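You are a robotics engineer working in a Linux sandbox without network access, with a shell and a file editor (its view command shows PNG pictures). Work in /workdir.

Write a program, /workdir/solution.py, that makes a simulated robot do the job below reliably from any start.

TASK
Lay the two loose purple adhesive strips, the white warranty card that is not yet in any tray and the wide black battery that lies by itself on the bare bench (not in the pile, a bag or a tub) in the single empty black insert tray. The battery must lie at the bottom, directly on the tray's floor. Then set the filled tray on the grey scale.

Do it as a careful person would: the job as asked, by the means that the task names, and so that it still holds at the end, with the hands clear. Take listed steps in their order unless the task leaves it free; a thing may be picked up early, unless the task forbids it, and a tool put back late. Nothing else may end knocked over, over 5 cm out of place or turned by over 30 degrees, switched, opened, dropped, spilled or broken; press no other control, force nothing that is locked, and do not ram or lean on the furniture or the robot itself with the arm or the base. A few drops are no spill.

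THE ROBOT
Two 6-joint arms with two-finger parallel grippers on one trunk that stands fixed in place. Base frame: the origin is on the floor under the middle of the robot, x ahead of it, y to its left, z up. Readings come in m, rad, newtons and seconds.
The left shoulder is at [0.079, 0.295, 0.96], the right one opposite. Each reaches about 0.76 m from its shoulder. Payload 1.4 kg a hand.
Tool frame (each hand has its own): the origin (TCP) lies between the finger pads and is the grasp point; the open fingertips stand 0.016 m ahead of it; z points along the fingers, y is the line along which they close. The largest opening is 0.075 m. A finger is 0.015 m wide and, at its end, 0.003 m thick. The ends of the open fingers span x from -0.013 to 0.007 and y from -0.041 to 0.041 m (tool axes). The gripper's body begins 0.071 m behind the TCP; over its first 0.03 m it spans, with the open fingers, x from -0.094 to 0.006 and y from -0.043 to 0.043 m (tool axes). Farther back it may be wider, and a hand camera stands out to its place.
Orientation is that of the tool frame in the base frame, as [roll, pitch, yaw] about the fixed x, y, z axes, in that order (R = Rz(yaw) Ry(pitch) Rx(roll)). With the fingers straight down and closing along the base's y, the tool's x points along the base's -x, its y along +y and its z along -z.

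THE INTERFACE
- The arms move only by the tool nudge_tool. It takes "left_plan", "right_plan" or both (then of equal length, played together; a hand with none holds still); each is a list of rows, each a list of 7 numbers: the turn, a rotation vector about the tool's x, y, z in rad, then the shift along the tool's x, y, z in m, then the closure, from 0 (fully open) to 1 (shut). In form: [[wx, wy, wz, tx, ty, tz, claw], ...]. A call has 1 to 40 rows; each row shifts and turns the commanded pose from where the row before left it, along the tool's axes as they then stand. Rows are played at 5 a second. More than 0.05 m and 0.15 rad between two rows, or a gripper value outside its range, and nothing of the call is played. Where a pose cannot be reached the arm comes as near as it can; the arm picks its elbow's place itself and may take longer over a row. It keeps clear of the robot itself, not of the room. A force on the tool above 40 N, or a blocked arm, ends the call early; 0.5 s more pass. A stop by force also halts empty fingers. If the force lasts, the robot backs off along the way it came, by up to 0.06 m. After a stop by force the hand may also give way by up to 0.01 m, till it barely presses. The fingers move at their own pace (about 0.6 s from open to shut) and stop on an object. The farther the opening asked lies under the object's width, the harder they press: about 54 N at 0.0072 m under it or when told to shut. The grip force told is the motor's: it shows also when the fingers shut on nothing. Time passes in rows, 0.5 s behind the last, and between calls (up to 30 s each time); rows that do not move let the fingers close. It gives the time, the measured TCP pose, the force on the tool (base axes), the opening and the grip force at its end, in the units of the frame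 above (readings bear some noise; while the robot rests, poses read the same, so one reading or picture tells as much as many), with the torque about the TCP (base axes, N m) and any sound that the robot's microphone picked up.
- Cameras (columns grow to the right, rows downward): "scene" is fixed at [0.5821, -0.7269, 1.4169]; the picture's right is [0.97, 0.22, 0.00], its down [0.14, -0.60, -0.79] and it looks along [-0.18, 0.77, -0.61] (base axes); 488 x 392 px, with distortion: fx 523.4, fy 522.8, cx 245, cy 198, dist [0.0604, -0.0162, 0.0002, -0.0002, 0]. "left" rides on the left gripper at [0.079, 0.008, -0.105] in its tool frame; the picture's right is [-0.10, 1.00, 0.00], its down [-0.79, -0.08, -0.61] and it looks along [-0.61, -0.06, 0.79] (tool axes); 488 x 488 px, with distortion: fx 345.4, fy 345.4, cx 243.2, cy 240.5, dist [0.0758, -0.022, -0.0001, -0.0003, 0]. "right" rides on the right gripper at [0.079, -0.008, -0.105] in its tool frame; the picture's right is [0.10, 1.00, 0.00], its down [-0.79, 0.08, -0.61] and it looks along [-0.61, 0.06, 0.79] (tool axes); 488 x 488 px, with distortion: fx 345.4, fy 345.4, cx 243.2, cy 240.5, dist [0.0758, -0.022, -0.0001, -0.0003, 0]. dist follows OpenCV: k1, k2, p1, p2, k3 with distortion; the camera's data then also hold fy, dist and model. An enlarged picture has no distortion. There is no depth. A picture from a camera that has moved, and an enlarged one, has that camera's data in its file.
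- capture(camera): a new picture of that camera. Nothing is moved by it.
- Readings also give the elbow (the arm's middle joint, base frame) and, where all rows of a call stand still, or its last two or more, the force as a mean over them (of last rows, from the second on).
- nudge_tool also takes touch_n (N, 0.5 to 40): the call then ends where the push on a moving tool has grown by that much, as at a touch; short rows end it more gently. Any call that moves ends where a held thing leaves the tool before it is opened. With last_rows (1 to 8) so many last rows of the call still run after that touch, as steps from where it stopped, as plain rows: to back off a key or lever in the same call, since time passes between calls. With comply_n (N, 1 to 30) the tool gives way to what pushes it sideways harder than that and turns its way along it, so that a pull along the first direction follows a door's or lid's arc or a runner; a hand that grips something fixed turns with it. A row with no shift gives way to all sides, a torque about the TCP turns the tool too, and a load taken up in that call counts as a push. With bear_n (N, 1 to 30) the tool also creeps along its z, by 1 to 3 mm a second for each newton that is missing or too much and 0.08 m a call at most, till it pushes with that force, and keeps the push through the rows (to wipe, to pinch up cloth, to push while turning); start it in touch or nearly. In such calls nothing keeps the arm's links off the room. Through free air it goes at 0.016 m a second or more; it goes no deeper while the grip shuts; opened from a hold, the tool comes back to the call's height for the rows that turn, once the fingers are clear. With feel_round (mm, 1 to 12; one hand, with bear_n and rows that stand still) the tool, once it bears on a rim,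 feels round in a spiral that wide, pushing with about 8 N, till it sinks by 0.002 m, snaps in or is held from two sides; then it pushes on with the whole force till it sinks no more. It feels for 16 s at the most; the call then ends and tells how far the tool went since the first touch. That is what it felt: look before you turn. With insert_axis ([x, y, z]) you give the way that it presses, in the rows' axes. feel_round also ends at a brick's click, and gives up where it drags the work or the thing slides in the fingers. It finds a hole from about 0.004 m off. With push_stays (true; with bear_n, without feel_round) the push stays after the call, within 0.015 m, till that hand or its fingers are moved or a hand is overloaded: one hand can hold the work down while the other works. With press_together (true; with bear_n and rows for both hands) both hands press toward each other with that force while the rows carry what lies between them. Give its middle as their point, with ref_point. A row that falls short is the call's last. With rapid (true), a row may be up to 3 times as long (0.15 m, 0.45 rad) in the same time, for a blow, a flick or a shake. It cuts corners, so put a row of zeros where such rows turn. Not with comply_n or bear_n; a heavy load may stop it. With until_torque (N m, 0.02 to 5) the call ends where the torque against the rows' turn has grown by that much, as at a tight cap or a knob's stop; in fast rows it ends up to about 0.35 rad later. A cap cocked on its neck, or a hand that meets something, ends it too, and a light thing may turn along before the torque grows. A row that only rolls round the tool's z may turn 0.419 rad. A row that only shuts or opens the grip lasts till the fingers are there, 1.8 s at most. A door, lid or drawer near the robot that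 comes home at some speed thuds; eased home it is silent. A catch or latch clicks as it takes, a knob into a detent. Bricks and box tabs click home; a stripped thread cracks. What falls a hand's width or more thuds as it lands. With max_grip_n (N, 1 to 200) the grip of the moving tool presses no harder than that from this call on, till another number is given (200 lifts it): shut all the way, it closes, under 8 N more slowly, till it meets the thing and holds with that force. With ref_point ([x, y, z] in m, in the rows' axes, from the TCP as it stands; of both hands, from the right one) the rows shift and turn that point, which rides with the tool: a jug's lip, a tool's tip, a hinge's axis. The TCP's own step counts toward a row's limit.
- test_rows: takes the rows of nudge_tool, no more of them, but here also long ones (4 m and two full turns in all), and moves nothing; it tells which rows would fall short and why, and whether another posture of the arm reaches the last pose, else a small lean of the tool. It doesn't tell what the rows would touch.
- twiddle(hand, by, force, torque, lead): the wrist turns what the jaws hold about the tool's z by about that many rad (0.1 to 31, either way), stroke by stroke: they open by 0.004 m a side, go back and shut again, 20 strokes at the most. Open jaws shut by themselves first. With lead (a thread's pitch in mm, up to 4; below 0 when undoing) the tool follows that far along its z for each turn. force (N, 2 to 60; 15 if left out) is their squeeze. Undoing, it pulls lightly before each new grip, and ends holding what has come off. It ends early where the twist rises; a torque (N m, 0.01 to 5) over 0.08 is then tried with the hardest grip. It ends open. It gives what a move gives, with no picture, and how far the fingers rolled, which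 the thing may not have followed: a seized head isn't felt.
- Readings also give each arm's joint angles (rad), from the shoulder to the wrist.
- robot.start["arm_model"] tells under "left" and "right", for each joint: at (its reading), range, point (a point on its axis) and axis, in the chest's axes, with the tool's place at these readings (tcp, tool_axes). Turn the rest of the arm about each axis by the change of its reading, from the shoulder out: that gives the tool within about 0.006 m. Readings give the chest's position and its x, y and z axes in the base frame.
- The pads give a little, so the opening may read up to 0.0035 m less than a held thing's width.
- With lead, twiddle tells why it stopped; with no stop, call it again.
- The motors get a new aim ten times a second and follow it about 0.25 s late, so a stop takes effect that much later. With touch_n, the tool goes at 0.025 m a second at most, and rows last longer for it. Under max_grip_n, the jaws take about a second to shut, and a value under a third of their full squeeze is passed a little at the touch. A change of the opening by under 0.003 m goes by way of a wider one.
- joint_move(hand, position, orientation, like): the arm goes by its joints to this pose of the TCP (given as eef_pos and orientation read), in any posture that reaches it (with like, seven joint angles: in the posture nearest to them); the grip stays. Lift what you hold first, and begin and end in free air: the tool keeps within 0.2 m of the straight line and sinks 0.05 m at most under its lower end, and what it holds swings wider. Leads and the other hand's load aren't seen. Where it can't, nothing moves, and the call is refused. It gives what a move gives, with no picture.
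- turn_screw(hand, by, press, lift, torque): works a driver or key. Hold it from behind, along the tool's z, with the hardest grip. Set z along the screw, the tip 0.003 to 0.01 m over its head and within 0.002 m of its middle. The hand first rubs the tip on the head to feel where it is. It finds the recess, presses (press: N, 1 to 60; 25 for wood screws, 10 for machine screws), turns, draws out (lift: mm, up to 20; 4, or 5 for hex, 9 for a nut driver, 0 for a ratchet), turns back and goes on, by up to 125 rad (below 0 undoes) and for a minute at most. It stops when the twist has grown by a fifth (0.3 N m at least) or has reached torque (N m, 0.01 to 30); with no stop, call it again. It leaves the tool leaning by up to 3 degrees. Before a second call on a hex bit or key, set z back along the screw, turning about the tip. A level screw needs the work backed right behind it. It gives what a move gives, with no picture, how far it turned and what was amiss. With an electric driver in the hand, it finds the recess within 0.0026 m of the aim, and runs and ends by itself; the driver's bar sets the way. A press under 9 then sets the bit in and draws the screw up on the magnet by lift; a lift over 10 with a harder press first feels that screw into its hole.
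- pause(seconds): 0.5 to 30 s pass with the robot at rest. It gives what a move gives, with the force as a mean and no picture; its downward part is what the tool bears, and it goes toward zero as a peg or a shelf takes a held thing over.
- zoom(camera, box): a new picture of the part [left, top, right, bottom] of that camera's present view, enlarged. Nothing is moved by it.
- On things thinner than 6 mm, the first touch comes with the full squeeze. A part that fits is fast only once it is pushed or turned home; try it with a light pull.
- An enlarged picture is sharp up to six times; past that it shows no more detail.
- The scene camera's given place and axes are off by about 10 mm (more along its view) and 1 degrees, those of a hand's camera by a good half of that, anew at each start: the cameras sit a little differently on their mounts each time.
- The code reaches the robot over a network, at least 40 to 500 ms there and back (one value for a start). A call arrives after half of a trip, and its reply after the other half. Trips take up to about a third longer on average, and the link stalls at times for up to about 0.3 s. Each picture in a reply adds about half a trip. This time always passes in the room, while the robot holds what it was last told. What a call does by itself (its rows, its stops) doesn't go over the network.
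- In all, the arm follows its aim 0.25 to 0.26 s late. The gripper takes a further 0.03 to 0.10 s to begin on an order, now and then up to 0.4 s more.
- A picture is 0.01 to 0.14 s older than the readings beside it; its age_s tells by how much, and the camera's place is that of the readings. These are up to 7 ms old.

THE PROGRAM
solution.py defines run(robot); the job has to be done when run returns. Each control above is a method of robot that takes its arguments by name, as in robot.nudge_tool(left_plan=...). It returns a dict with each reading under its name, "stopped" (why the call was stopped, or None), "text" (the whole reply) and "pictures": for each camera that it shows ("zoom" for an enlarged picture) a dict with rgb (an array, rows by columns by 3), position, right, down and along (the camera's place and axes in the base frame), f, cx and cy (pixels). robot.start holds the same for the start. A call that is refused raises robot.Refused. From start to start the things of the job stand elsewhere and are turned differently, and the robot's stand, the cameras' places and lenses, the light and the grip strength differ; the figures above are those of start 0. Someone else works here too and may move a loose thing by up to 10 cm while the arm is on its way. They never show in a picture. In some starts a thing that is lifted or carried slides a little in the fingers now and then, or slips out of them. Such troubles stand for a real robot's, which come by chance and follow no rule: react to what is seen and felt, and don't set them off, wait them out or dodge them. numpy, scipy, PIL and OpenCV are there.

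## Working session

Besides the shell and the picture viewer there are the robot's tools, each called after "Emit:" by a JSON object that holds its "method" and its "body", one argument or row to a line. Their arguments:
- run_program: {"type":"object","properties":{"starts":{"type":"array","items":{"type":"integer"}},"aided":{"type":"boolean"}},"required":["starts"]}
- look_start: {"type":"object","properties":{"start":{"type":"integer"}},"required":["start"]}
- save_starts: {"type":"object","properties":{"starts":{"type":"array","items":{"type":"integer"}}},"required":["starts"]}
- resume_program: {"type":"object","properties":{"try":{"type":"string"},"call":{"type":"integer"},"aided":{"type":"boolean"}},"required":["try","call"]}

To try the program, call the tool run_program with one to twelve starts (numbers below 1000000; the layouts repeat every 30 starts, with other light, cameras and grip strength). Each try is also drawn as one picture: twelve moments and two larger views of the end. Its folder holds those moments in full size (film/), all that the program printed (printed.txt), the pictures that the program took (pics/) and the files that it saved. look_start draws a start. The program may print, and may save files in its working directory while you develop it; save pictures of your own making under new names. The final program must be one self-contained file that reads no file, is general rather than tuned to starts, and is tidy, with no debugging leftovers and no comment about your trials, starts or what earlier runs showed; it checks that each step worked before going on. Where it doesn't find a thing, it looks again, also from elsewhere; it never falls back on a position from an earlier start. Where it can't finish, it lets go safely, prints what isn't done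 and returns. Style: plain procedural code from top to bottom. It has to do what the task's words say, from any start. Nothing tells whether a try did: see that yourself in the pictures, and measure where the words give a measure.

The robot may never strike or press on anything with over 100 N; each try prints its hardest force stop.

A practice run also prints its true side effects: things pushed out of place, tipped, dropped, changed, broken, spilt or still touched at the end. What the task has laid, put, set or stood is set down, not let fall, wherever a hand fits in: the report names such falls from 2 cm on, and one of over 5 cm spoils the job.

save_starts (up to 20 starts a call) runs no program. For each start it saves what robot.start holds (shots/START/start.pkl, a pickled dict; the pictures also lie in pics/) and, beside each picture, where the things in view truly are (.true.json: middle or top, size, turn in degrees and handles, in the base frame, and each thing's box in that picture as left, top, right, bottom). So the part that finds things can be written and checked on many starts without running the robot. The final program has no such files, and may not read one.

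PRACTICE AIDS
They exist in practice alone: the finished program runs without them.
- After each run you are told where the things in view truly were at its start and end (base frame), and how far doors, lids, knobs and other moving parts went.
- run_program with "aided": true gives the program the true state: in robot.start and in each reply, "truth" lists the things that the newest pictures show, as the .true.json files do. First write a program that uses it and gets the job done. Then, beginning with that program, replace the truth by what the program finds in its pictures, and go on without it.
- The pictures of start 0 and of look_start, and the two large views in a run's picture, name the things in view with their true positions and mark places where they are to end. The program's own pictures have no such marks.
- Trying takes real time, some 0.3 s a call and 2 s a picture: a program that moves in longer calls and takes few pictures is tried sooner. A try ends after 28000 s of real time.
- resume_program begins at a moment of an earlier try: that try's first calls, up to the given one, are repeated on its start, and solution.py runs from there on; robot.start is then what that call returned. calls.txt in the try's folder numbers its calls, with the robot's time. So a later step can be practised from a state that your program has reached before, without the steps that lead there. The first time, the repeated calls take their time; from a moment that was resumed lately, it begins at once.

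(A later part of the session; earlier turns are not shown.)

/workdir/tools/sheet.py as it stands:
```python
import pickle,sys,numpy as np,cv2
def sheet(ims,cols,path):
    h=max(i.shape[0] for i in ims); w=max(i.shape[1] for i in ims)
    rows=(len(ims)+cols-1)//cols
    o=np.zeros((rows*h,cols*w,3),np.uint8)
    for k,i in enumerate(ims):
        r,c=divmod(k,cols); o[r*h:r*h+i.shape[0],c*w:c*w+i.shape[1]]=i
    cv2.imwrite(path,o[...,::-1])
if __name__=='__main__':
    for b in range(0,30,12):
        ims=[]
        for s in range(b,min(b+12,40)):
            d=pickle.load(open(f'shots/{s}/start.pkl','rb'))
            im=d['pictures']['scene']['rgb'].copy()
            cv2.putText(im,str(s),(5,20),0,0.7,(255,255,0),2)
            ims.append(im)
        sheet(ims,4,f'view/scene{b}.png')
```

```bash
cd /workdir; ls -R runs/004_start0 | head -60; grep -E "^(err|TEST|\[|left_eef|left_orien|left_joint|time|left_contact)" runs/004_start0/printed.txt; cat runs/004_start0/calls.txt | cut -c1-200
```

```text
runs/004_start0:
calls.txt
film
film.png
log.pkl
pics
printed.txt
solution.py

runs/004_start0/film:
00_0s.png
01_0s.png
02_5s.png
03_5s.png
04_5s.png
05_11s.png
06_11s.png
07_16s.png
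08_16s.png
09_16s.png
10_18s.png
11_18s.png

runs/004_start0/pics:
000_left.json
000_left.png
000_right.json
000_right.png
000_scene.json
000_scene.png
003_left.json
003_left.png
007_left.json
007_left.png
010_left.json
010_left.png
014_left.json
014_left.png
017_left.json
017_left.png
020_left.json
020_left.png
022_zoom.json
022_zoom.png
023_zoom.json
023_zoom.png
['Refused', 'start']
TEST left hand would fall short: row 6, 7 (row 6: joint 4 at its end (1 is at the shoulder); short by 0.01 m and 0.087 rad; no clear posture reaches the last pose from here; it does with the tool turned by [0.0, -0.262, -0.052] rad about the base axes) ['stopped', 'text', 'left hand would fall short', 'truth', 'pictures']
time_s: 2.3
left_eef_pos: [0.3514, 0.1407, 0.9524]
left_orientation: [3.126, -0.194, 2.536]
left_contact_force: [-4.2, 2.4, -1.2]
left_joint angles: [0.525, 0.599, 0.0, 1.208, 1.529, 1.602, -0.079]
err [-0.0086  0.0207  0.0024] [  1.43725207  -3.79560993 -10.06710316]
TEST every row is in reach ['stopped', 'text', 'every row is in reach', 'truth', 'pictures']
time_s: 5.1
left_eef_pos: [0.4052, 0.1874, 0.9354]
left_orientation: [3.126, -0.187, 2.529]
left_contact_force: [0.6, -0.4, -0.1]
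left_joint angles: [0.372, 0.724, 0.0, 1.065, 1.531, 1.63, -0.237]
err [-0.0148  0.0274  0.0054] [ 1.3128371  -4.19944658 -9.6876818 ]
TEST left hand would fall short: row 1, 2, 4 (row 1: joint 4 at its end (1 is at the shoulder); short by 0.009 m and 0.105 rad; no clear posture reaches the last pose from here; it does with the tool turned by [-0.244, -0.035, 0.052] rad about the base axes) ['stopped', 'text', 'left hand would fall short', 'truth', 'pictures']
time_s: 7.3
left_eef_pos: [0.4053, 0.1876, 0.9352]
left_orientation: [3.126, -0.189, 2.531]
left_contact_force: [-3.2, 1.5, -0.8]
left_joint angles: [0.37, 0.724, 0.0, 1.065, 1.531, 1.63, -0.237]
err [-0.0147  0.0876  0.0052] [-8.68701706 -4.30726601 34.08066931]
TEST every row is in reach ['stopped', 'text', 'every row is in reach', 'truth', 'pictures']
time_s: 11.0
left_eef_pos: [0.4673, 0.2193, 0.8814]
left_orientation: [3.087, 0.022, 1.739]
left_contact_force: [7.5, -2.8, 1.2]
left_joint angles: [0.293, 0.616, 0.0, 1.407, 1.059, 1.574, -1.11]
err [0.0173 0.0593 0.0014] [-2.63889284 -2.18508923 35.31789298]
TEST every row is in reach ['stopped', 'text', 'every row is in reach', 'truth', 'pictures']
time_s: 13.6
left_eef_pos: [0.4977, 0.1732, 0.8523]
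left_orientation: [3.084, 0.29, 1.721]
left_contact_force: [-6.6, 0.8, -0.5]
left_joint angles: [0.279, 0.693, 0.0, 1.384, 0.89, 1.333, -1.112]
err [-0.0023  0.0332  0.0123] [ 6.71821537 -2.56690147 34.93471828]
TEST every row is in reach ['stopped', 'text', 'every row is in reach', 'truth', 'pictures']
time_s: 15.9
left_eef_pos: [0.5131, 0.1333, 0.8272]
left_orientation: [3.056, 0.468, 1.705]
left_contact_force: [0.1, 1.2, 3.3]
left_joint angles: [0.298, 0.737, 0.0, 1.438, 0.677, 1.19, -1.061]
err [-0.0169  0.0233  0.0172] [11.539471   -3.1786046  33.39851792]
1 0.2 s test_rows
2 2.3 s nudge_tool
3 2.8 s capture
4 3.5 s test_rows
5 5.1 s nudge_tool
6 5.5 s capture
7 6.2 s test_rows
8 7.3 s nudge_tool
9 7.7 s capture
10 8.4 s test_rows
11 11.0 s nudge_tool
12 11.4 s capture
13 12.0 s test_rows
14 13.6 s nudge_tool
15 14.0 s capture
16 14.6 s test_rows
17 15.9 s nudge_tool
18 16.4 s capture
19 17.1 s zoom
20 17.7 s zoom
```

View /workdir/runs/004_start0/film.png

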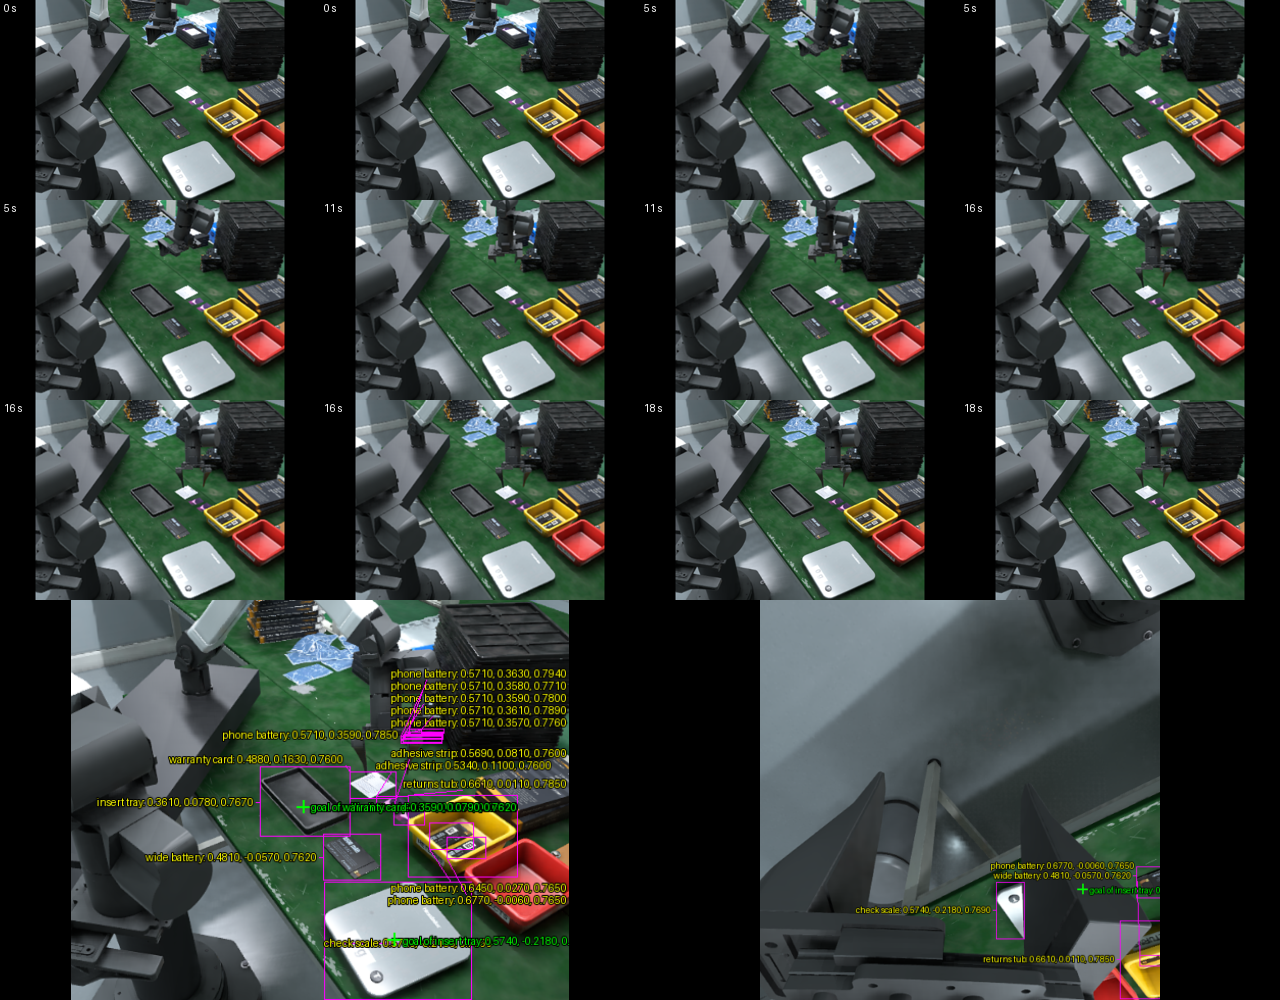

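```bash
cd /workdir; cat > tools/mont.py <<'E'
import sys,cv2,numpy as np,os
sys.path.insert(0,'/workdir/tools')
from sheet import sheet
out=sys.argv[1]; cols=int(sys.argv[2]); sc=float(sys.argv[3])
ims=[]
for f in sys.argv[4:]:
    im=cv2.imread(f)[...,::-1].copy()
    if sc!=1: im=cv2.resize(im,None,fx=sc,fy=sc,interpolation=cv2.INTER_AREA if sc<1 else cv2.INTER_CUBIC)
    p=f.split('/'); cv2.putText(im,(p[-3].split('_')[-1]+' ' if len(p)>2 else '')+p[-1][:-4],(4,14),0,0.45,(255,255,0),1)
    ims.append(im)
sheet(ims,cols,out)
E
python3 tools/mont.py view/a.png 4 0.9 runs/004_start0/pics/0{03,07,10,14,17,20}_left.png runs/004_start0/pics/02[23]_zoom.png
```

```text
(no output)
```

View /workdir/view/a.png

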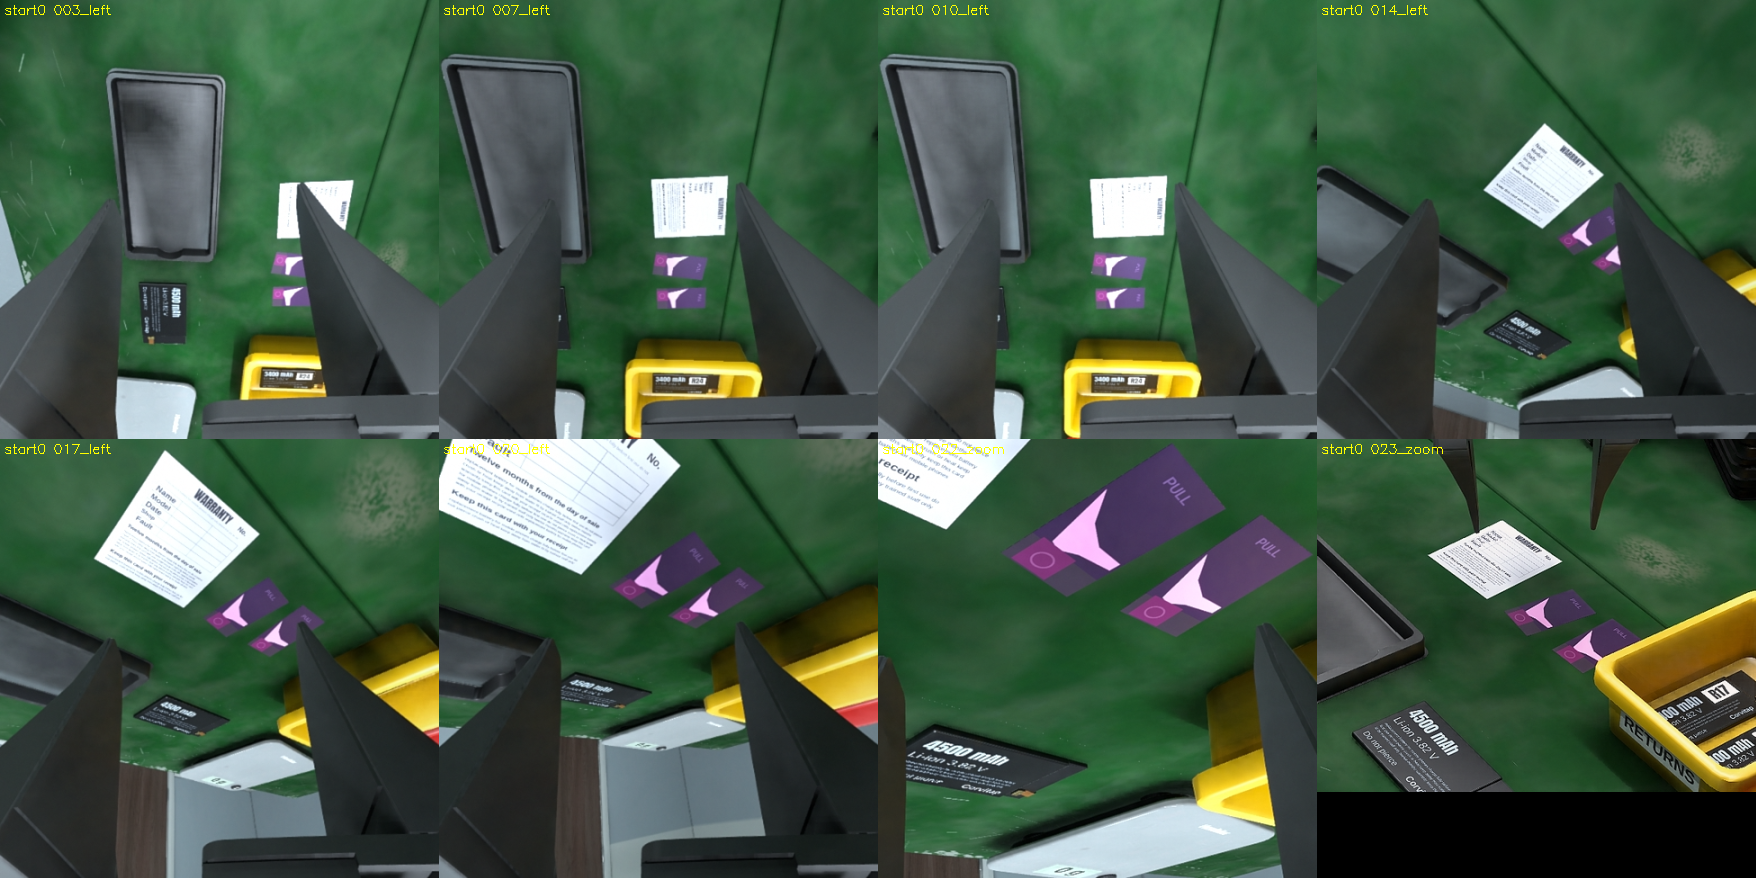

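```bash
cd /workdir; python3 - <<'E'
import pickle,json,numpy as np
L=pickle.load(open('runs/004_start0/log.pkl','rb'))
print(json.dumps(L[2]['truth'])[:1500]); print(L[2].keys()); print(json.dumps(L[1]['truth'])[:600])
from scipy.spatial.transform import Rotation as Rot
def fk(m,q):
    R=np.eye(3);t=np.zeros(3)
    for a,p,ax,qq in zip(m['at'],m['point'],m['axis'],q):
        ax=np.array(ax);n=np.linalg.norm(ax)
        if n==0: continue
        r=Rot.from_rotvec(ax/n*(qq-a)).as_matrix();p=np.array(p)
        t=t+R@(p-r@p);R=R@r
    return R@np.array(m['tcp'])+t+[0,0,0.96], R@np.array(m['tool_axes']).T
m=L[0]['arm_model']['left']
for r in L[1:12:2]:
    p,R=fk(m,r['left_joint angles']); Q=Rot.from_euler('xyz',r['left_orientation']).as_matrix()
    print(np.round(p-r['left_eef_pos'],4), np.round(np.degrees(Rot.from_matrix(Q.T@R).as_rotvec()),2))
# canonical model
for s in (0,1,2):
  d=pickle.load(open(f'shots/{s}/start.pkl','rb'))
  for h in ('left','right'):
    m=d['arm_model'][h]
    print(h,[np.round(x,4).tolist() for x in fk(m,[0,0,0,np.pi/2,0,np.pi/2,0])])
for r in L[2:13:2]:
    c=r['pictures']['left']; Q=Rot.from_euler('xyz',L[L.index(r)-1]['left_orientation']).as_matrix() if 0 else None
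for i in range(2,13,2):
    c=L[i]['pictures']['left']; r=L[i-1]; Q=Rot.from_euler('xyz',r['left_orientation']).as_matrix()
    print(np.round(Q.T@(c['position']-r['left_eef_pos']),4), np.round(Q.T@c['right'],4),np.round(Q.T@c['down'],4),np.round(Q.T@c['along'],4))
E
```

```text
[{"name": "wide battery", "centre": [0.481, -0.057, 0.762], "size": [0.098, 0.056, 0.004], "yaw": -45.0, "tilt": 0, "foot_top_z": [0.76, 0.764]}, {"name": "insert", "top": [0.359, 0.079, 0.762], "size": [0.166, 0.083], "yaw": -45.0}, {"name": "adhesive strip", "centre": [0.534, 0.11, 0.76], "corners": [[0.546, 0.139, 0.76], [0.503, 0.104, 0.76], [0.522, 0.08, 0.76], [0.565, 0.116, 0.76]], "top_z": 0.76, "own_corners": [[0.503, 0.104, 0.76], [0.522, 0.08, 0.76], [0.565, 0.116, 0.76], [0.546, 0.139, 0.76]], "lies_open": 1.0}, {"name": "adhesive strip", "centre": [0.569, 0.081, 0.76], "corners": [[0.599, 0.093, 0.76], [0.576, 0.112, 0.76], [0.54, 0.07, 0.76], [0.562, 0.05, 0.76]], "top_z": 0.76, "own_corners": [[0.54, 0.07, 0.76], [0.562, 0.05, 0.76], [0.599, 0.093, 0.76], [0.576, 0.112, 0.76]], "lies_open": 1.0}, {"name": "warranty card", "centre": [0.488, 0.163, 0.76], "corners": [[0.536, 0.17, 0.76], [0.487, 0.211, 0.76], [0.44, 0.156, 0.76], [0.489, 0.114, 0.76]], "top_z": 0.76, "own_corners": [[0.44, 0.156, 0.76], [0.489, 0.114, 0.76], [0.536, 0.17, 0.76], [0.487, 0.211, 0.76]], "lies_open": 1.0}, {"name": "insert tray", "centre": [0.361, 0.078, 0.767], "size": [0.187, 0.1, 0.014], "yaw": -45.0, "tilt": 0, "foot_top_z": [0.76, 0.773]}, {"name": "check scale", "centre": [0.574, -0.218, 0.769], "size": [0.16, 0.17, 0.018], "yaw": -52.0, "tilt": 0, "foot_top_z": [0.76, 0.778]}, {"name": "phone battery", "centre": [0.566, 0.37, 0.821], "size": [0.088, 0.037, 0.005], "yaw": -173
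dict_keys(['stopped', 'text', 'taken', 'truth', 'pictures'])
[{"name": "wide battery", "centre": [0.481, -0.057, 0.762], "size": [0.098, 0.056, 0.004], "yaw": -45.0, "tilt": 0, "foot_top_z": [0.76, 0.764]}, {"name": "insert", "top": [0.359, 0.079, 0.762], "size": [0.166, 0.083], "yaw": -45.0}, {"name": "adhesive strip", "centre": [0.534, 0.11, 0.76], "corners": [[0.546, 0.139, 0.76], [0.503, 0.104, 0.76], [0.522, 0.08, 0.76], [0.565, 0.116, 0.76]], "top_z": 0.76, "own_corners": [[0.503, 0.104, 0.76], [0.522, 0.08, 0.76], [0.565, 0.116, 0.76], [0.546, 0.139, 0.76]], "lies_open": 1.0}, {"name": "adhesive strip", "centre": [0.569, 0.081, 0.76], "corners": 
[ 0.      0.0005 -0.0005] [-0.    0.12 -0.  ]
[-0.0001 -0.0004 -0.0001] [0.01 0.01 0.02]
[0.     0.0001 0.0001] [ 0.01 -0.11  0.01]
[ 0.0005 -0.0007  0.0001] [-0.02 -0.1   0.05]
[-0.0001  0.0005 -0.    ] [ 0.11  0.06 -0.03]
[-0.0001  0.0002 -0.0001] [ 0.01  0.06 -0.06]
left [[0.5653, 0.3, 1.2402], [[0.0002, -0.0001, 1.0], [0.0001, 1.0, 0.0001], [-1.0, 0.0001, 0.0002]]]
right [[0.5653, -0.3, 1.24], [[-0.0, 0.0002, 1.0], [-0.0, 1.0, -0.0002], [-1.0, -0.0, -0.0]]]
left [[0.5652, 0.2999, 1.24], [[-0.0001, 0.0, 1.0], [0.0, 1.0, -0.0], [-1.0, 0.0001, -0.0001]]]
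right [[0.5653, -0.3, 1.2399], [[0.0, -0.0, 1.0], [-0.0001, 1.0, 0.0001], [-1.0, -0.0, 0.0]]]
left [[0.5653, 0.3001, 1.24], [[-0.0, 0.0, 1.0], [0.0001, 1.0, -0.0], [-1.0, 0.0001, -0.0]]]
right [[0.5653, -0.3, 1.24], [[-0.0001, 0.0001, 1.0], [0.0, 1.0, -0.0001], [-1.0, 0.0, -0.0002]]]
[ 0.0794  0.0082 -0.1033] [-0.0972  0.9953  0.0016] [-0.7869 -0.0758 -0.6126] [-0.6096 -0.0609  0.7905]
[ 0.0794  0.0079 -0.1032] [-9.620e-02  9.954e-01  9.000e-04] [-0.7876 -0.0757 -0.6116] [-0.6086 -0.0595  0.7911]
[ 0.0797  0.0079 -0.1033] [-9.810e-02  9.952e-01  2.000e-04] [-0.7862 -0.0773 -0.6132] [-0.6102 -0.0603  0.7899]
[ 0.0796  0.0077 -0.1028] [-0.0987  0.9951  0.0023] [-0.786  -0.0765 -0.6134] [-0.6103 -0.0624  0.7898]
[ 0.0802  0.0079 -0.1039] [-0.0977  0.9953  0.0013] [-0.7876 -0.0765 -0.6114] [-0.6084 -0.0608  0.7913]
[ 0.0804  0.0075 -0.1039] [-0.097   0.9952 -0.    ] [-0.787  -0.0768 -0.6121] [-0.6093 -0.0594  0.7907]
```

```bash
cd /workdir; cat > tools/kin.py <<'E'
import numpy as np, pickle
from scipy.spatial.transform import Rotation as Rot
M=pickle.load(open('/workdir/shots/0/start.pkl','rb'))['arm_model']
J=[0,1,3,4,5,6]
def rv(w):
    a=np.linalg.norm(w)
    if a<1e-12: return np.eye(3)
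    k=w/a;K=np.array([[0,-k[2],k[1]],[k[2],0,-k[0]],[-k[1],k[0],0]])
    return np.eye(3)+np.sin(a)*K+(1-np.cos(a))*K@K
def fk(m,q,full=False):
    R=np.eye(3);t=np.array([0,0,.96]);P=[];A=[]
    for j,qq in zip(J,q):
        ax=np.array(m['axis'][j]);ax/=np.linalg.norm(ax);p=np.array(m['point'][j])
        P.append(R@p+t);A.append(R@ax)
        r=rv(ax*(qq-m['at'][j]))
        t=t+R@(p-r@p);R=R@r
    p=R@np.array(m['tcp'])+t;R=R@np.array(m['tool_axes']).T
    return (p,R,np.array(P),np.array(A)) if full else (p,R)
def ik(m,p,R,q=None):
    q=np.array([m['at'][j] for j in J]) if q is None else np.array(q)
    lo,hi=np.array([m['range'][j] for j in J]).T
    for i in range(60):
        a,B,P,A=fk(m,q,True)
        e=np.r_[p-a,0.2*Rot.from_matrix(R@B.T).as_rotvec()]
        if np.linalg.norm(e)<1e-5:break
        Jm=np.c_[np.cross(A,a-P),0.2*A].T
        d=np.linalg.solve(Jm.T@Jm+1e-5*np.eye(6),Jm.T@e)
        q=np.clip(q+d*min(1,0.4/np.abs(d).max()),lo,hi)
    return q,np.linalg.norm(e)
def toolR(head, tilt=0.0):
    return Rot.from_euler('z', head, degrees=True).as_matrix() @ Rot.from_euler('y', -tilt, degrees=True).as_matrix() @ np.diag([-1.,1,-1])
if __name__=='__main__':
    base={'bat':((0.481,-0.057),-45),'s1':((0.534,0.110),-50),'s2':((0.569,0.081),-41),'card':((0.488,0.163),-40),'tray':((0.361,0.078),-45)}
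    for off in [(0,0),(-.035,.035),(.035,-.035),(.035,.035),(0,.07),(.07,0)]:
        print('off',off)
        for n,(c,y) in base.items():
            s=''
            for h in ('left','right'):
                for hd in (y-90,y,y+90,y+180):
                    ok=[t for t in range(-30,55,5) if (lambda q,e:e<1e-3 and q[2]>0.45)(*ik(M[h],np.r_[np.add(c,off),0.776],toolR(hd,t)))]
                    if ok: s+=f' {h[0]}{hd}:[{min(ok)},{max(ok)}]'
            print('  ',n,s)
E
python3 tools/kin.py; python3 -c "
import sys;sys.path.insert(0,'/workdir/tools')
from kin import *
p,R,P,A=fk(M['left'],[0,0,np.pi/2,0,np.pi/2,0],True);print(np.round(P,4),np.round(A,3),p)"
```

```text
off (0, 0)
   bat  l-45:[20,50] r-45:[-20,50] r45:[0,50] r135:[-30,35]
   s1  l-140:[-30,10] l-50:[10,50] l40:[5,50] r40:[35,50]
   s2  l-131:[-30,-15] l-41:[20,50] l49:[35,50] r49:[40,50]
   card  l-130:[-30,25] l-40:[-10,50] l50:[-30,50] r50:[35,50]
   tray  l-135:[-30,40] l-45:[-25,50] l45:[-30,50] r-45:[-30,45] r45:[0,50] r135:[-30,50]
off (-0.035, 0.035)
   bat  l-135:[-30,40] l-45:[5,50] l45:[-20,50] r-45:[-30,50] r45:[0,50] r135:[-30,45]
   s1  l-140:[-30,5] l-50:[-5,50] l40:[-15,50] r40:[35,50]
   s2  l-131:[-30,20] l-41:[5,50] l49:[0,50] r49:[35,50]
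   card  l-130:[-30,15] l-40:[-20,50] l50:[-30,50] r50:[40,50]
   tray  l-135:[-30,40] l-45:[-30,50] l45:[-30,50] r-45:[-30,35] r45:[5,50] r135:[-20,50]
off (0.035, -0.035)
   bat  l-45:[30,50] r-45:[-5,50] r45:[5,50] r135:[-30,25]
   s1  l-140:[-30,-10] l-50:[20,50] l40:[30,50] r40:[35,50]
   s2  l-41:[30,50] r49:[40,50]
   card  l-130:[-30,30] l-40:[5,50] l50:[-10,50] r50:[35,50]
   tray  l-135:[-30,45] l-45:[-15,50] l45:[-30,50] r-45:[-30,50] r45:[0,50] r135:[-30,50]
off (0.035, 0.035)
   bat  l-45:[20,50] r-45:[15,50] r45:[15,50] r135:[-30,5]
   s1  l-140:[-30,-5] l-50:[15,50] l40:[15,50] r40:[50,50]
   s2  l-131:[-30,-30] l-41:[25,50] l49:[45,50] r49:[50,50]
   card  l-130:[-30,10] l-40:[0,50] l50:[-15,50] r50:[50,50]
   tray  l-135:[-30,30] l-45:[-20,50] l45:[-30,50] r-45:[-15,0] r45:[15,50] r135:[20,35]
off (0, 0.07)
   bat  l-135:[-30,25] l-45:[10,50] l45:[-5,50] r-45:[5,50] r45:[10,50] r135:[-30,15]
   s1  l-140:[-30,-15] l-50:[0,50] l40:[-5,50] r40:[50,50]
   s2  l-131:[-30,10] l-41:[15,50] l49:[15,50] r49:[50,50]
   card  l-130:[-30,5] l-40:[-15,50] l50:[-25,50] r50:[50,50]
   tray  l-135:[-30,25] l-45:[-30,50] l45:[-30,50] r-45:[-30,-10] r45:[15,50] r135:[30,50]
off (0.07, 0)
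   bat  l-45:[30,50] r-45:[25,50] r45:[15,50] r135:[-30,-5]
   s1  l-140:[-30,-15] l-50:[25,50] l40:[35,50] r40:[50,50]
   s2  l-41:[35,50]
   card  l-130:[-30,15] l-40:[10,50] l50:[5,50] r50:[50,50]
   tray  l-135:[-30,35] l-45:[-10,50] l45:[-30,50] r-45:[5,10] r45:[15,50] r135:[10,15]
[[0.06   0.3    0.9191]
 [0.08   0.3    0.96  ]
 [0.0799 0.3    1.224 ]
 [0.3249 0.3    1.284 ]
 [0.3989 0.3    1.3236]
 [0.4342 0.3    1.2841]] [[ 0.  0. -1.]
 [-0.  1.  0.]
 [-0.  1. -0.]
 [-0.  1.  0.]
 [-0. -0.  1.]
 [-1. -0. -0.]] [0.56526118 0.30003613 1.24017882]
```

```bash
cd /workdir; mkdir -p dev; cat > dev/base.py <<'E'
import numpy as np, pickle, cv2
from scipy.spatial.transform import Rotation as Rot
from scipy.optimize import least_squares
np.set_printoptions(precision=4, suppress=True, linewidth=200)
J=[0,1,3,4,5,6]
S={}
LOG=[]
def rv(w): return cv2.Rodrigues(np.asarray(w,float))[0]
def logR(R): return Rot.from_matrix(R).as_rotvec()
def fk(h,q,full=False):
    m=S['model'][h]
    R=np.eye(3);t=np.array([0,0,.96]);P=[];A=[]
    for j,qq in zip(J,q):
        ax=np.array(m['axis'][j]);ax/=np.linalg.norm(ax);p=np.array(m['point'][j])
        P.append(R@p+t);A.append(R@ax)
        r=rv(ax*(qq-m['at'][j]))
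        t=t+R@(p-r@p);R=R@r
    p=R@np.array(m['tcp'])+t;R=R@np.array(m['tool_axes']).T
    return (p,R,np.array(P),np.array(A)) if full else (p,R)
def joints(h): return np.array(S['r'][h+'_joint angles'])[J]
def ik(h,p,R,q=None):
    m=S['model'][h]
    q=joints(h) if q is None else np.array(q)
    lo,hi=np.array([m['range'][j] for j in J]).T
    lo=lo+0.04;hi=hi-0.04;lo[2]=0.42
    for i in range(60):
        a,B,P,A=fk(h,q,True)
        e=np.r_[p-a,0.2*logR(R@B.T)]
        if np.linalg.norm(e)<1e-5:break
        Jm=np.c_[np.cross(A,a-P),0.2*A].T
        d=np.linalg.solve(Jm.T@Jm+1e-5*np.eye(6),Jm.T@e)
        q=np.clip(q+d*min(1,0.4/np.abs(d).max()),lo,hi)
    return q,np.linalg.norm(e)
def pose(h):
    r=S['r']
    return np.array(r[h+'_eef_pos']), Rot.from_euler('xyz', r[h+'_orientation']).as_matrix()
def toolR(head, tilt=0.0):
    return Rot.from_euler('z', head, degrees=True).as_matrix() @ Rot.from_euler('y', -tilt, degrees=True).as_matrix() @ np.diag([-1.,1,-1])
def begin(robot):
    S.update(robot=robot,r=robot.start,claw={'left':0.,'right':0.})
    S['model']=robot.start.get('arm_model') or pickle.load(open('/workdir/shots/0/start.pkl','rb'))['arm_model']
def nudge(h,rows,**kw):
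    r=S['robot'].nudge_tool(**{h+'_plan':[[float(x) for x in row] for row in rows]},**kw)
    S['r']=r; S['claw'][h]=rows[-1][6]
    if r['stopped']: print('   stopped:',r['stopped'])
    return r
def rows_along(poses,claw):
    return [[*logR(a[1].T@b[1]),*(a[1].T@(b[0]-a[0])),claw] for a,b in zip(poses,poses[1:])]
def line(h,p1,R1,step=0.02,turn=0.1,claw=None,**kw):
    p0,R0=pose(h); w=logR(R0.T@R1)
    n=int(max(1,np.ceil(np.linalg.norm(p1-p0)/step),np.ceil(np.linalg.norm(w)/turn)))
    return nudge(h,rows_along([(p0+(p1-p0)*i/n,R0@rv(w*i/n)) for i in range(n+1)],S['claw'][h] if claw is None else claw),**kw)
def swing(h,p1,R1,claw=None):
    q0=joints(h); q1,e=ik(h,np.array(p1),R1)
    if e>2e-3: print('   unreachable',p1,e)
    a=fk(h,q0);b=fk(h,q1)
    n=int(max(2,np.ceil(np.linalg.norm(a[0]-b[0])/0.025),np.ceil(np.linalg.norm(logR(a[1].T@b[1]))/0.1)))
    return nudge(h,rows_along([fk(h,q0+(q1-q0)*i/n) for i in range(n+1)],S['claw'][h] if claw is None else claw))
def hold(h,n=2,claw=None,**kw):
    return nudge(h,[[0]*6+[S['claw'][h] if claw is None else claw]]*n,**kw)
def shot(cam,box=None,tag=''):
    r=S['robot'].capture(camera=cam) if box is None else S['robot'].zoom(camera=cam,box=[int(b) for b in box])
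    p=r['pictures'][cam if box is None else 'zoom']
    LOG.append(dict(tag=tag,cam=cam,pic=p,state={k:v for k,v in S['r'].items() if k not in('pictures','text','truth')},truth=r.get('truth')))
    if r.get('truth'): S['truth']=r['truth']
    return p
def show(h,tag='',tp=None,TR=None):
    p,R=pose(h); r=S['r']
    s=f"{tag} t={r['time_s']} p={p} F={r[h+'_contact_force']} M={r[h+'_moment']} open={r[h+'_opening']} g={r[h+'_grasp_force']}"
    if tp is not None: s+=f' err={(p-tp)*1000} {np.degrees(logR(TR.T@R))}'
    print(s)
def proj(c,P):
    X=(np.atleast_2d(P)-c['position'])@np.array([c['right'],c['down'],c['along']]).T
    x=X[:,:2]/X[:,2:]
    if 'dist' in c:
        k=c['dist'];r2=(x**2).sum(1,keepdims=True); x=x*(1+k[0]*r2+k[1]*r2**2)
    return x*[c['f'],c.get('fy',c['f'])]+[c['cx'],c['cy']]
def scene_zoom(P,size=0.12,tag=''):
    c=S['robot'].start['pictures'].get('scene') or S['scene']
    u=proj(c,P)[0]; d=size*c['f']/np.linalg.norm(np.array(P)-c['position'])
    b=np.array([u[0]-d*.62,u[1]-d*.5,u[0]+d*.62,u[1]+d*.5])
    b[[0,2]]-=min(0,b[0])+max(0,b[2]-488); b[[1,3]]-=min(0,b[1])+max(0,b[3]-392)
    return shot('scene',b,tag)
def dump(): pickle.dump(LOG,open('log.pkl','wb'))
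def thing(name,k=0): return [t for t in S['truth'] if t['name']==name][k]
E
cat > dev/e1.py <<'E'
def run(robot):
    begin(robot); S['truth']=robot.start['truth']; h='left'
    card=np.array(thing('warranty card')['centre']); tray=np.array(thing('insert tray')['centre']); bat=np.array(thing('wide battery')['centre'])
    st=sorted([np.array(t['centre']) for t in S['truth'] if t['name']=='adhesive strip'],key=lambda c:c[0])
    shot(h,tag='start')
    for k,(tp,hd,tl) in enumerate([(tray+[0.04,0.06,0.16],-45,0),(card+[-0.04,0,0.14],-20,10),(card+[0,0,0.07],-40,15),(card+[0,0,0.05],20,15),(st[0]+[0,0,0.06],-50,30),(st[1]+[-0.02,0.02,0.07],-41,35),(card+[-0.04,0,0.10],-70,10),(tray+[0.04,0.06,0.16],-45,0),(bat+[-0.03,0.03,0.1],-45,30),(tray+[0,0,0.06],-45,10)]):
        TR=toolR(hd,tl)
        swing(h,tp,TR); show(h,f'go{k}',tp,TR)
        hold(h,2); show(h,'  hold',tp,TR)
        if k in (2,4):
            for i in range(3):
                line(h,tp,TR); show(h,'  fix',tp,TR)
        shot(h,tag=f'go{k}')
        if k in(4,): scene_zoom(tp,0.15)
    for i in range(4):
        nudge(h,[[0,0,0,0,0.002,0,0]]); show(h,'y+2',tp,TR)
    for i in range(4):
        nudge(h,[[0,0,0,0,-0.002,0,0]]); show(h,'y-2',tp,TR)
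    for i in range(4):
        nudge(h,[[0,0,0,0,0,0.002,0]]); show(h,'z+2',tp,TR)
    for i in range(4):
        nudge(h,[[0,0,0,0,0,-0.002,0]]); show(h,'z-2',tp,TR)
    for c in (0.3,0.6,1.0):
        hold(h,3,c); show(h,'claw'); shot(h,tag='claw')
    scene_zoom(tp,0.15)
    dump()
E
cat dev/base.py dev/e1.py > solution.py
```

```text
(no output)
```

Emit:
{"method": "run_program", "body": {
  "starts": [6,24],
  "aided": true
}}

```text
start 6: the program ran to its end; ended at 72 s after 61 calls; force stops 0; side effects: none; picture: runs/005_start6/film.png
truly, at the start (base frame, m): wide battery middle [0.445, -0.021, 0.762], turned -45.0 degrees; insert top [0.324, 0.115, 0.762], turned -45.0 degrees; adhesive strip middle [0.498, 0.145, 0.76], its own corners [[0.467, 0.139, 0.76], [0.486, 0.116, 0.76], [0.53, 0.151, 0.76], [0.511, 0.174, 0.76]], 100% lying open; adhesive strip middle [0.534, 0.117, 0.76], its own corners [[0.504, 0.106, 0.76], [0.527, 0.086, 0.76], [0.564, 0.128, 0.76], [0.541, 0.148, 0.76]], 100% lying open; warranty card middle [0.452, 0.198, 0.76], its own corners [[0.405, 0.191, 0.76], [0.454, 0.15, 0.76], [0.5, 0.205, 0.76], [0.451, 0.246, 0.76]], 100% lying open; insert tray middle [0.325, 0.113, 0.767], turned -45.0 degrees; check scale middle [0.542, -0.191, 0.769], turned 23.0 degrees; phone battery middle [0.531, 0.405, 0.821], turned -173.0 degrees; phone battery middle [0.532, 0.401, 0.807], turned -165.0 degrees; phone battery middle [0.533, 0.406, 0.816], turned -170.0 degrees; phone battery middle [0.533, 0.405, 0.812], turned -169.0 degrees; phone battery middle [0.536, 0.403, 0.803], turned -164.0 degrees; phone battery middle [0.535, 0.398, 0.794], turned -156.0 degrees; phone battery middle [0.536, 0.397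, 0.789], turned -157.0 degrees; phone battery middle [0.536, 0.403, 0.798], turned -163.0 degrees; phone battery middle [0.536, 0.395, 0.785], turned -157.0 degrees
truly, at the end (base frame, m): wide battery middle [0.445, -0.021, 0.762], turned -45.0 degrees; insert top [0.324, 0.115, 0.762], turned -45.0 degrees; adhesive strip middle [0.498, 0.145, 0.76], its own corners [[0.467, 0.139, 0.76], [0.486, 0.116, 0.76], [0.53, 0.151, 0.76], [0.511, 0.174, 0.76]], 100% lying open; adhesive strip middle [0.534, 0.117, 0.76], its own corners [[0.504, 0.106, 0.76], [0.527, 0.086, 0.76], [0.564, 0.128, 0.76], [0.541, 0.148, 0.76]], 100% lying open; warranty card middle [0.452, 0.198, 0.76], its own corners [[0.405, 0.191, 0.76], [0.454, 0.15, 0.76], [0.5, 0.205, 0.76], [0.451, 0.246, 0.76]], 100% lying open; insert tray middle [0.325, 0.113, 0.767], turned -45.0 degrees; check scale middle [0.542, -0.191, 0.769], turned 23.0 degrees; phone battery middle [0.61, 0.062, 0.765], turned 45.0 degrees; returns tub middle [0.626, 0.046, 0.785], turned -45.0 degrees; phone battery middle [0.642, 0.03, 0.765], turned 46.0 degrees; rejects tub middle [0.725, -0.053, 0.785], turned -45.0 degrees; check scale tare button middle [0.614, -0.229, 0.779], slid to -0.0 (shut 0.0, open 0.002)
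truly, parts that move: check scale tare button slides from 0 (shut) to 2 (open) mm: -0 at the start, -0 to -0 on the way, -0 at the end
=[-0.5, -1.1, -1.2] M=[-0.02, -0.03, 0.04] open=0.075 g=0.0 err=[-2.4 -0.3 -3.5] [ 0.3508  0.7176 -0.1608]
y+2 t=50.1 p=[0.3238 0.1143 0.8237] F=[-2.8, 0.7, -1.8] M=[-0.07, -0.06, 0.0] open=0.075 g=0.2 err=[-1.2  1.3 -3.3] [ 0.3508  0.7176 -0.1608]
y+2 t=51.1 p=[0.3244 0.1158 0.8234] F=[-1.9, 0.4, -0.8] M=[-0.03, -0.01, 0.07] open=0.075 g=0.0 err=[-0.6  2.8 -3.6] [ 0.2839  0.7175 -0.217 ]
y+2 t=52.3 p=[0.3259 0.1177 0.8236] F=[-0.4, -0.6, 0.1] M=[-0.01, -0.02, 0.03] open=0.075 g=0.0 err=[ 0.9  4.7 -3.4] [ 0.2743  0.7173 -0.2735]
y-2 t=53.3 p=[0.3259 0.117  0.8235] F=[-0.5, -0.4, -0.5] M=[0.03, -0.02, -0.03] open=0.075 g=0.1 err=[ 0.9  4.  -3.5] [ 0.2839  0.7175 -0.217 ]
y-2 t=54.3 p=[0.3253 0.1161 0.8235] F=[0.5, -0.6, -0.5] M=[-0.03, 0.0, -0.07] open=0.075 g=0.0 err=[ 0.3  3.1 -3.5] [ 0.3031  0.6605 -0.1038]
y-2 t=55.4 p=[0.3241 0.1151 0.8238] F=[2.6, -1.0, -1.1] M=[-0.03, 0.01, -0.06] open=0.075 g=0.1 err=[-0.9  2.1 -3.2] [0.3223 0.6608 0.0091]
y-2 t=56.4 p=[0.3231 0.1133 0.8237] F=[2.6, -0.9, 0.4] M=[0.0, 0.01, -0.02] open=0.075 g=0.0 err=[-1.9  0.3 -3.3] [0.4369 0.7181 0.0083]
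z+2 t=57.5 p=[0.3231 0.1128 0.8236] F=[1.6, -0.3, 0.9] M=[0.03, -0.03, -0.02] open=0.075 g=0.1 err=[-1.9 -0.2 -3.4] [0.3223 0.6035 0.0093]
z+2 t=58.5 p=[0.3243 0.1117 0.8233] F=[0.7, 1.0, 1.3] M=[0.0, 0.03, -0.08] open=0.075 g=0.0 err=[-0.7 -1.3 -3.7] [0.3224 0.2025 0.0104]
z+2 t=59.5 p=[0.3252 0.1106 0.8215] F=[2.9, -0.6, 1.1] M=[0.0, 0.11, 0.0] open=0.075 g=0.0 err=[ 0.2 -2.4 -5.5] [ 0.2278 -0.0838  0.124 ]
z+2 t=60.5 p=[0.3252 0.1107 0.8198] F=[-1.0, 0.3, 0.9] M=[0.02, 0.05, -0.03] open=0.075 g=0.0 err=[ 0.2 -2.3 -7.2] [0.2276 0.0308 0.1238]
z-2 t=61.6 p=[0.3248 0.1106 0.8198] F=[2.0, 0.2, -0.2] M=[-0.04, 0.05, -0.04] open=0.075 g=0.0 err=[-0.2 -2.4 -7.2] [0.2276 0.0308 0.1238]
z-2 t=62.6 p=[0.3239 0.1111 0.8196] F=[3.4, -2.5, -0.6] M=[-0.04, -0.02, -0.06] open=0.075 g=0.1 err=[-1.1 -1.9 -7.4] [0.3322 0.2026 0.0669]
z-2 t=63.7 p=[0.3229 0.112  0.8197] F=[0.5, 0.7, -0.5] M=[-0.04, -0.02, -0.01] open=0.075 g=0.0 err=[-2.1 -1.  -7.3] [0.3418 0.432  0.1227]
z-2 t=64.8 p=[0.3214 0.113  0.8199] F=[-0.6, 1.7, -1.6] M=[-0.04, -0.03, -0.06] open=0.075 g=0.0 err=[-3.6  0.  -7.1] [0.3986 0.8904 0.1211]
claw t=66.5 p=[0.3218 0.1127 0.8211] F=[2.7, -1.1, -1.3] M=[-0.07, 0.01, -0.02] open=0.0527 g=0.0
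claw t=68.8 p=[0.3213 0.1127 0.8209] F=[0.7, 1.0, -1.4] M=[-0.03, -0.01, 0.01] open=0.0301 g=0.0
claw t=71.0 p=[0.3216 0.113  0.821 ] F=[0.1, -0.6, -2.3] M=[0.01, -0.02, 0.03] open=0.0 g=41.9

start 24: the program ran to its end; ended at 68 s after 61 calls; force stops 0; side effects: none; picture: runs/005_start24/film.png
truly, at the start (base frame, m): wide battery middle [0.481, -0.057, 0.762], turned -45.0 degrees; insert top [0.359, 0.079, 0.762], turned -45.0 degrees; adhesive strip middle [0.534, 0.11, 0.76], its own corners [[0.503, 0.104, 0.76], [0.522, 0.08, 0.76], [0.565, 0.116, 0.76], [0.546, 0.139, 0.76]], 100% lying open; adhesive strip middle [0.569, 0.081, 0.76], its own corners [[0.54, 0.07, 0.76], [0.562, 0.05, 0.76], [0.599, 0.093, 0.76], [0.576, 0.112, 0.76]], 100% lying open; warranty card middle [0.488, 0.163, 0.76], its own corners [[0.44, 0.156, 0.76], [0.489, 0.114, 0.76], [0.536, 0.17, 0.76], [0.487, 0.211, 0.76]], 100% lying open; insert tray middle [0.361, 0.078, 0.767], turned -45.0 degrees; check scale middle [0.58, -0.266, 0.769], turned -132.0 degrees; check scale tare button middle [0.499, -0.262, 0.779], slid to -0.0 (shut 0.0, open 0.002); phone battery middle [0.566, 0.37, 0.821], turned -173.0 degrees; phone battery middle [0.568, 0.37, 0.816], turned -170.0 degrees; phone battery middle [0.567, 0.366, 0.807], turned -165.0 degrees; phone battery middle [0.569, 0.369, 0.812], turned -169.0 degrees; phone battery middle [0.571, 0.367, 0.803], turned -164.0 degrees; phone battery middle [0.571, 0.363, 0.794], turned -156.0 degrees; phone battery middle [0.571, 0.367, 0.798], turned -163.0 degrees; phone battery middle [0.571, 0.361, 0.789], turned -157.0 degrees
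truly, at the end (base frame, m): wide battery middle [0.481, -0.057, 0.762], turned -45.0 degrees; insert top [0.359, 0.079, 0.762], turned -45.0 degrees; adhesive strip middle [0.534, 0.11, 0.76], its own corners [[0.503, 0.104, 0.76], [0.522, 0.08, 0.76], [0.565, 0.116, 0.76], [0.546, 0.139, 0.76]], 100% lying open; adhesive strip middle [0.569, 0.081, 0.76], its own corners [[0.54, 0.07, 0.76], [0.562, 0.05, 0.76], [0.599, 0.093, 0.76], [0.576, 0.112, 0.76]], 100% lying open; warranty card middle [0.488, 0.163, 0.76], its own corners [[0.44, 0.156, 0.76], [0.489, 0.114, 0.76], [0.536, 0.17, 0.76], [0.487, 0.211, 0.76]], 100% lying open; insert tray middle [0.361, 0.078, 0.767], turned -45.0 degrees; check scale middle [0.58, -0.266, 0.769], turned -132.0 degrees; phone battery middle [0.645, 0.027, 0.765], turned 45.0 degrees; returns tub middle [0.661, 0.011, 0.785], turned -45.0 degrees; check scale tare button middle [0.499, -0.262, 0.779], slid to -0.0 (shut 0.0, open 0.002); phone battery middle [0.677, -0.006, 0.765], turned 46.0 degrees; phone battery middle [0.571, 0.357, 0.776], turned -151.0 degrees; phone battery middle [0.571, 0.359, 0.785], turned -157.0 degrees; phone battery middle [0.571, 0.358, 0.771], turned -150.0 degrees; phone battery middle [0.571, 0.359, 0.78], turned -154.0 degrees; phone battery middle [0.571, 0.361, 0.789], turned -157.0 degrees
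truly, parts that move: check scale tare button slides from 0 (shut) to 2 (open) mm: -0 at the start, -0 to -0 on the way, -0 at the end
18 ] F=[3.3, -2.6, -0.4] M=[0.02, 0.01, 0.03] open=0.0752 g=0.1 err=[-1.1 -1.1 -9. ] [0.3504 1.1197 0.1774]
y+2 t=47.3 p=[0.3611 0.0787 0.8181] F=[1.1, -1.4, -0.9] M=[-0.03, -0.05, 0.04] open=0.0752 g=0.0 err=[ 0.1  0.7 -8.9] [0.3692 1.12   0.2905]
y+2 t=48.3 p=[0.3622 0.0803 0.8179] F=[1.3, -1.2, -1.7] M=[0.0, -0.04, 0.04] open=0.0752 g=0.0 err=[ 1.2  2.3 -9.1] [0.2359 1.1195 0.1785]
y+2 t=49.3 p=[0.3636 0.0819 0.818 ] F=[0.5, -0.3, -1.0] M=[0.0, -0.06, 0.08] open=0.0752 g=0.1 err=[ 2.6  3.9 -9. ] [0.2357 1.2341 0.1784]
y-2 t=50.3 p=[0.3629 0.081  0.8181] F=[1.1, -0.3, -0.7] M=[0.02, -0.02, 0.01] open=0.0752 g=0.1 err=[ 1.9  3.  -8.9] [0.2547 1.1197 0.2916]
y-2 t=51.4 p=[0.3626 0.0806 0.8181] F=[0.9, -0.4, -0.5] M=[-0.01, 0.01, 0.02] open=0.0752 g=0.1 err=[ 1.6  2.6 -8.9] [0.2734 1.1199 0.4046]
y-2 t=52.4 p=[0.3614 0.0787 0.8183] F=[1.1, -0.2, -1.2] M=[-0.02, -0.05, -0.02] open=0.0752 g=0.0 err=[ 0.4  0.7 -8.7] [0.2828 1.12   0.4611]
y-2 t=53.3 p=[0.3599 0.0768 0.8181] F=[2.6, -1.3, -0.9] M=[0.0, 0.02, -0.08] open=0.0752 g=0.0 err=[-1.1 -1.2 -8.9] [0.3974 1.1204 0.46  ]
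z+2 t=54.3 p=[0.3599 0.0765 0.8179] F=[0.8, -0.6, -0.2] M=[0.02, 0.04, 0.01] open=0.0752 g=0.1 err=[-1.1 -1.5 -9.1] [0.3974 1.1204 0.46  ]
z+2 t=55.3 p=[0.3603 0.0763 0.8179] F=[4.8, -3.0, 0.7] M=[0.04, 0.05, -0.04] open=0.0752 g=0.1 err=[-0.7 -1.7 -9.1] [0.3979 1.0058 0.4603]
z+2 t=56.3 p=[0.3603 0.0759 0.817 ] F=[2.3, -1.4, 0.9] M=[0.05, 0.05, -0.02] open=0.0752 g=0.0 err=[ -0.7  -2.1 -10. ] [0.2935 0.8336 0.518 ]
z+2 t=57.2 p=[0.3619 0.0751 0.8167] F=[1.6, -0.2, 0.7] M=[0.01, 0.05, 0.01] open=0.0752 g=0.0 err=[  0.9  -2.9 -10.3] [0.2859 0.3751 0.462 ]
z-2 t=58.3 p=[0.3616 0.0754 0.8166] F=[1.7, -0.2, 0.0] M=[-0.02, 0.0, -0.02] open=0.0752 g=0.0 err=[  0.6  -2.6 -10.4] [0.2854 0.4897 0.4618]
z-2 t=59.4 p=[0.3612 0.0758 0.8167] F=[1.3, -0.7, 0.2] M=[0.01, 0.0, 0.0] open=0.0752 g=0.0 err=[  0.2  -2.2 -10.3] [0.2946 0.6044 0.5182]
z-2 t=60.4 p=[0.3599 0.0767 0.8171] F=[1.1, -0.3, -0.8] M=[0.0, -0.08, -0.04] open=0.0752 g=0.1 err=[-1.1 -1.3 -9.9] [0.4079 0.8914 0.517 ]
z-2 t=61.4 p=[0.3587 0.0774 0.8173] F=[0.7, 0.7, -0.9] M=[-0.02, 0.0, -0.04] open=0.0752 g=0.0 err=[-2.3 -0.6 -9.7] [0.3493 1.1776 0.517 ]
claw t=63.0 p=[0.3585 0.0771 0.8174] F=[2.2, -0.8, -1.0] M=[-0.03, 0.01, 0.02] open=0.0532 g=0.1
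claw t=65.1 p=[0.3585 0.077  0.8175] F=[1.8, -1.0, -1.0] M=[-0.01, -0.01, 0.02] open=0.03 g=0.0
claw t=67.1 p=[0.3587 0.0772 0.8177] F=[2.5, -2.1, -0.6] M=[0.0, -0.03, -0.01] open=0.0002 g=42.0
```

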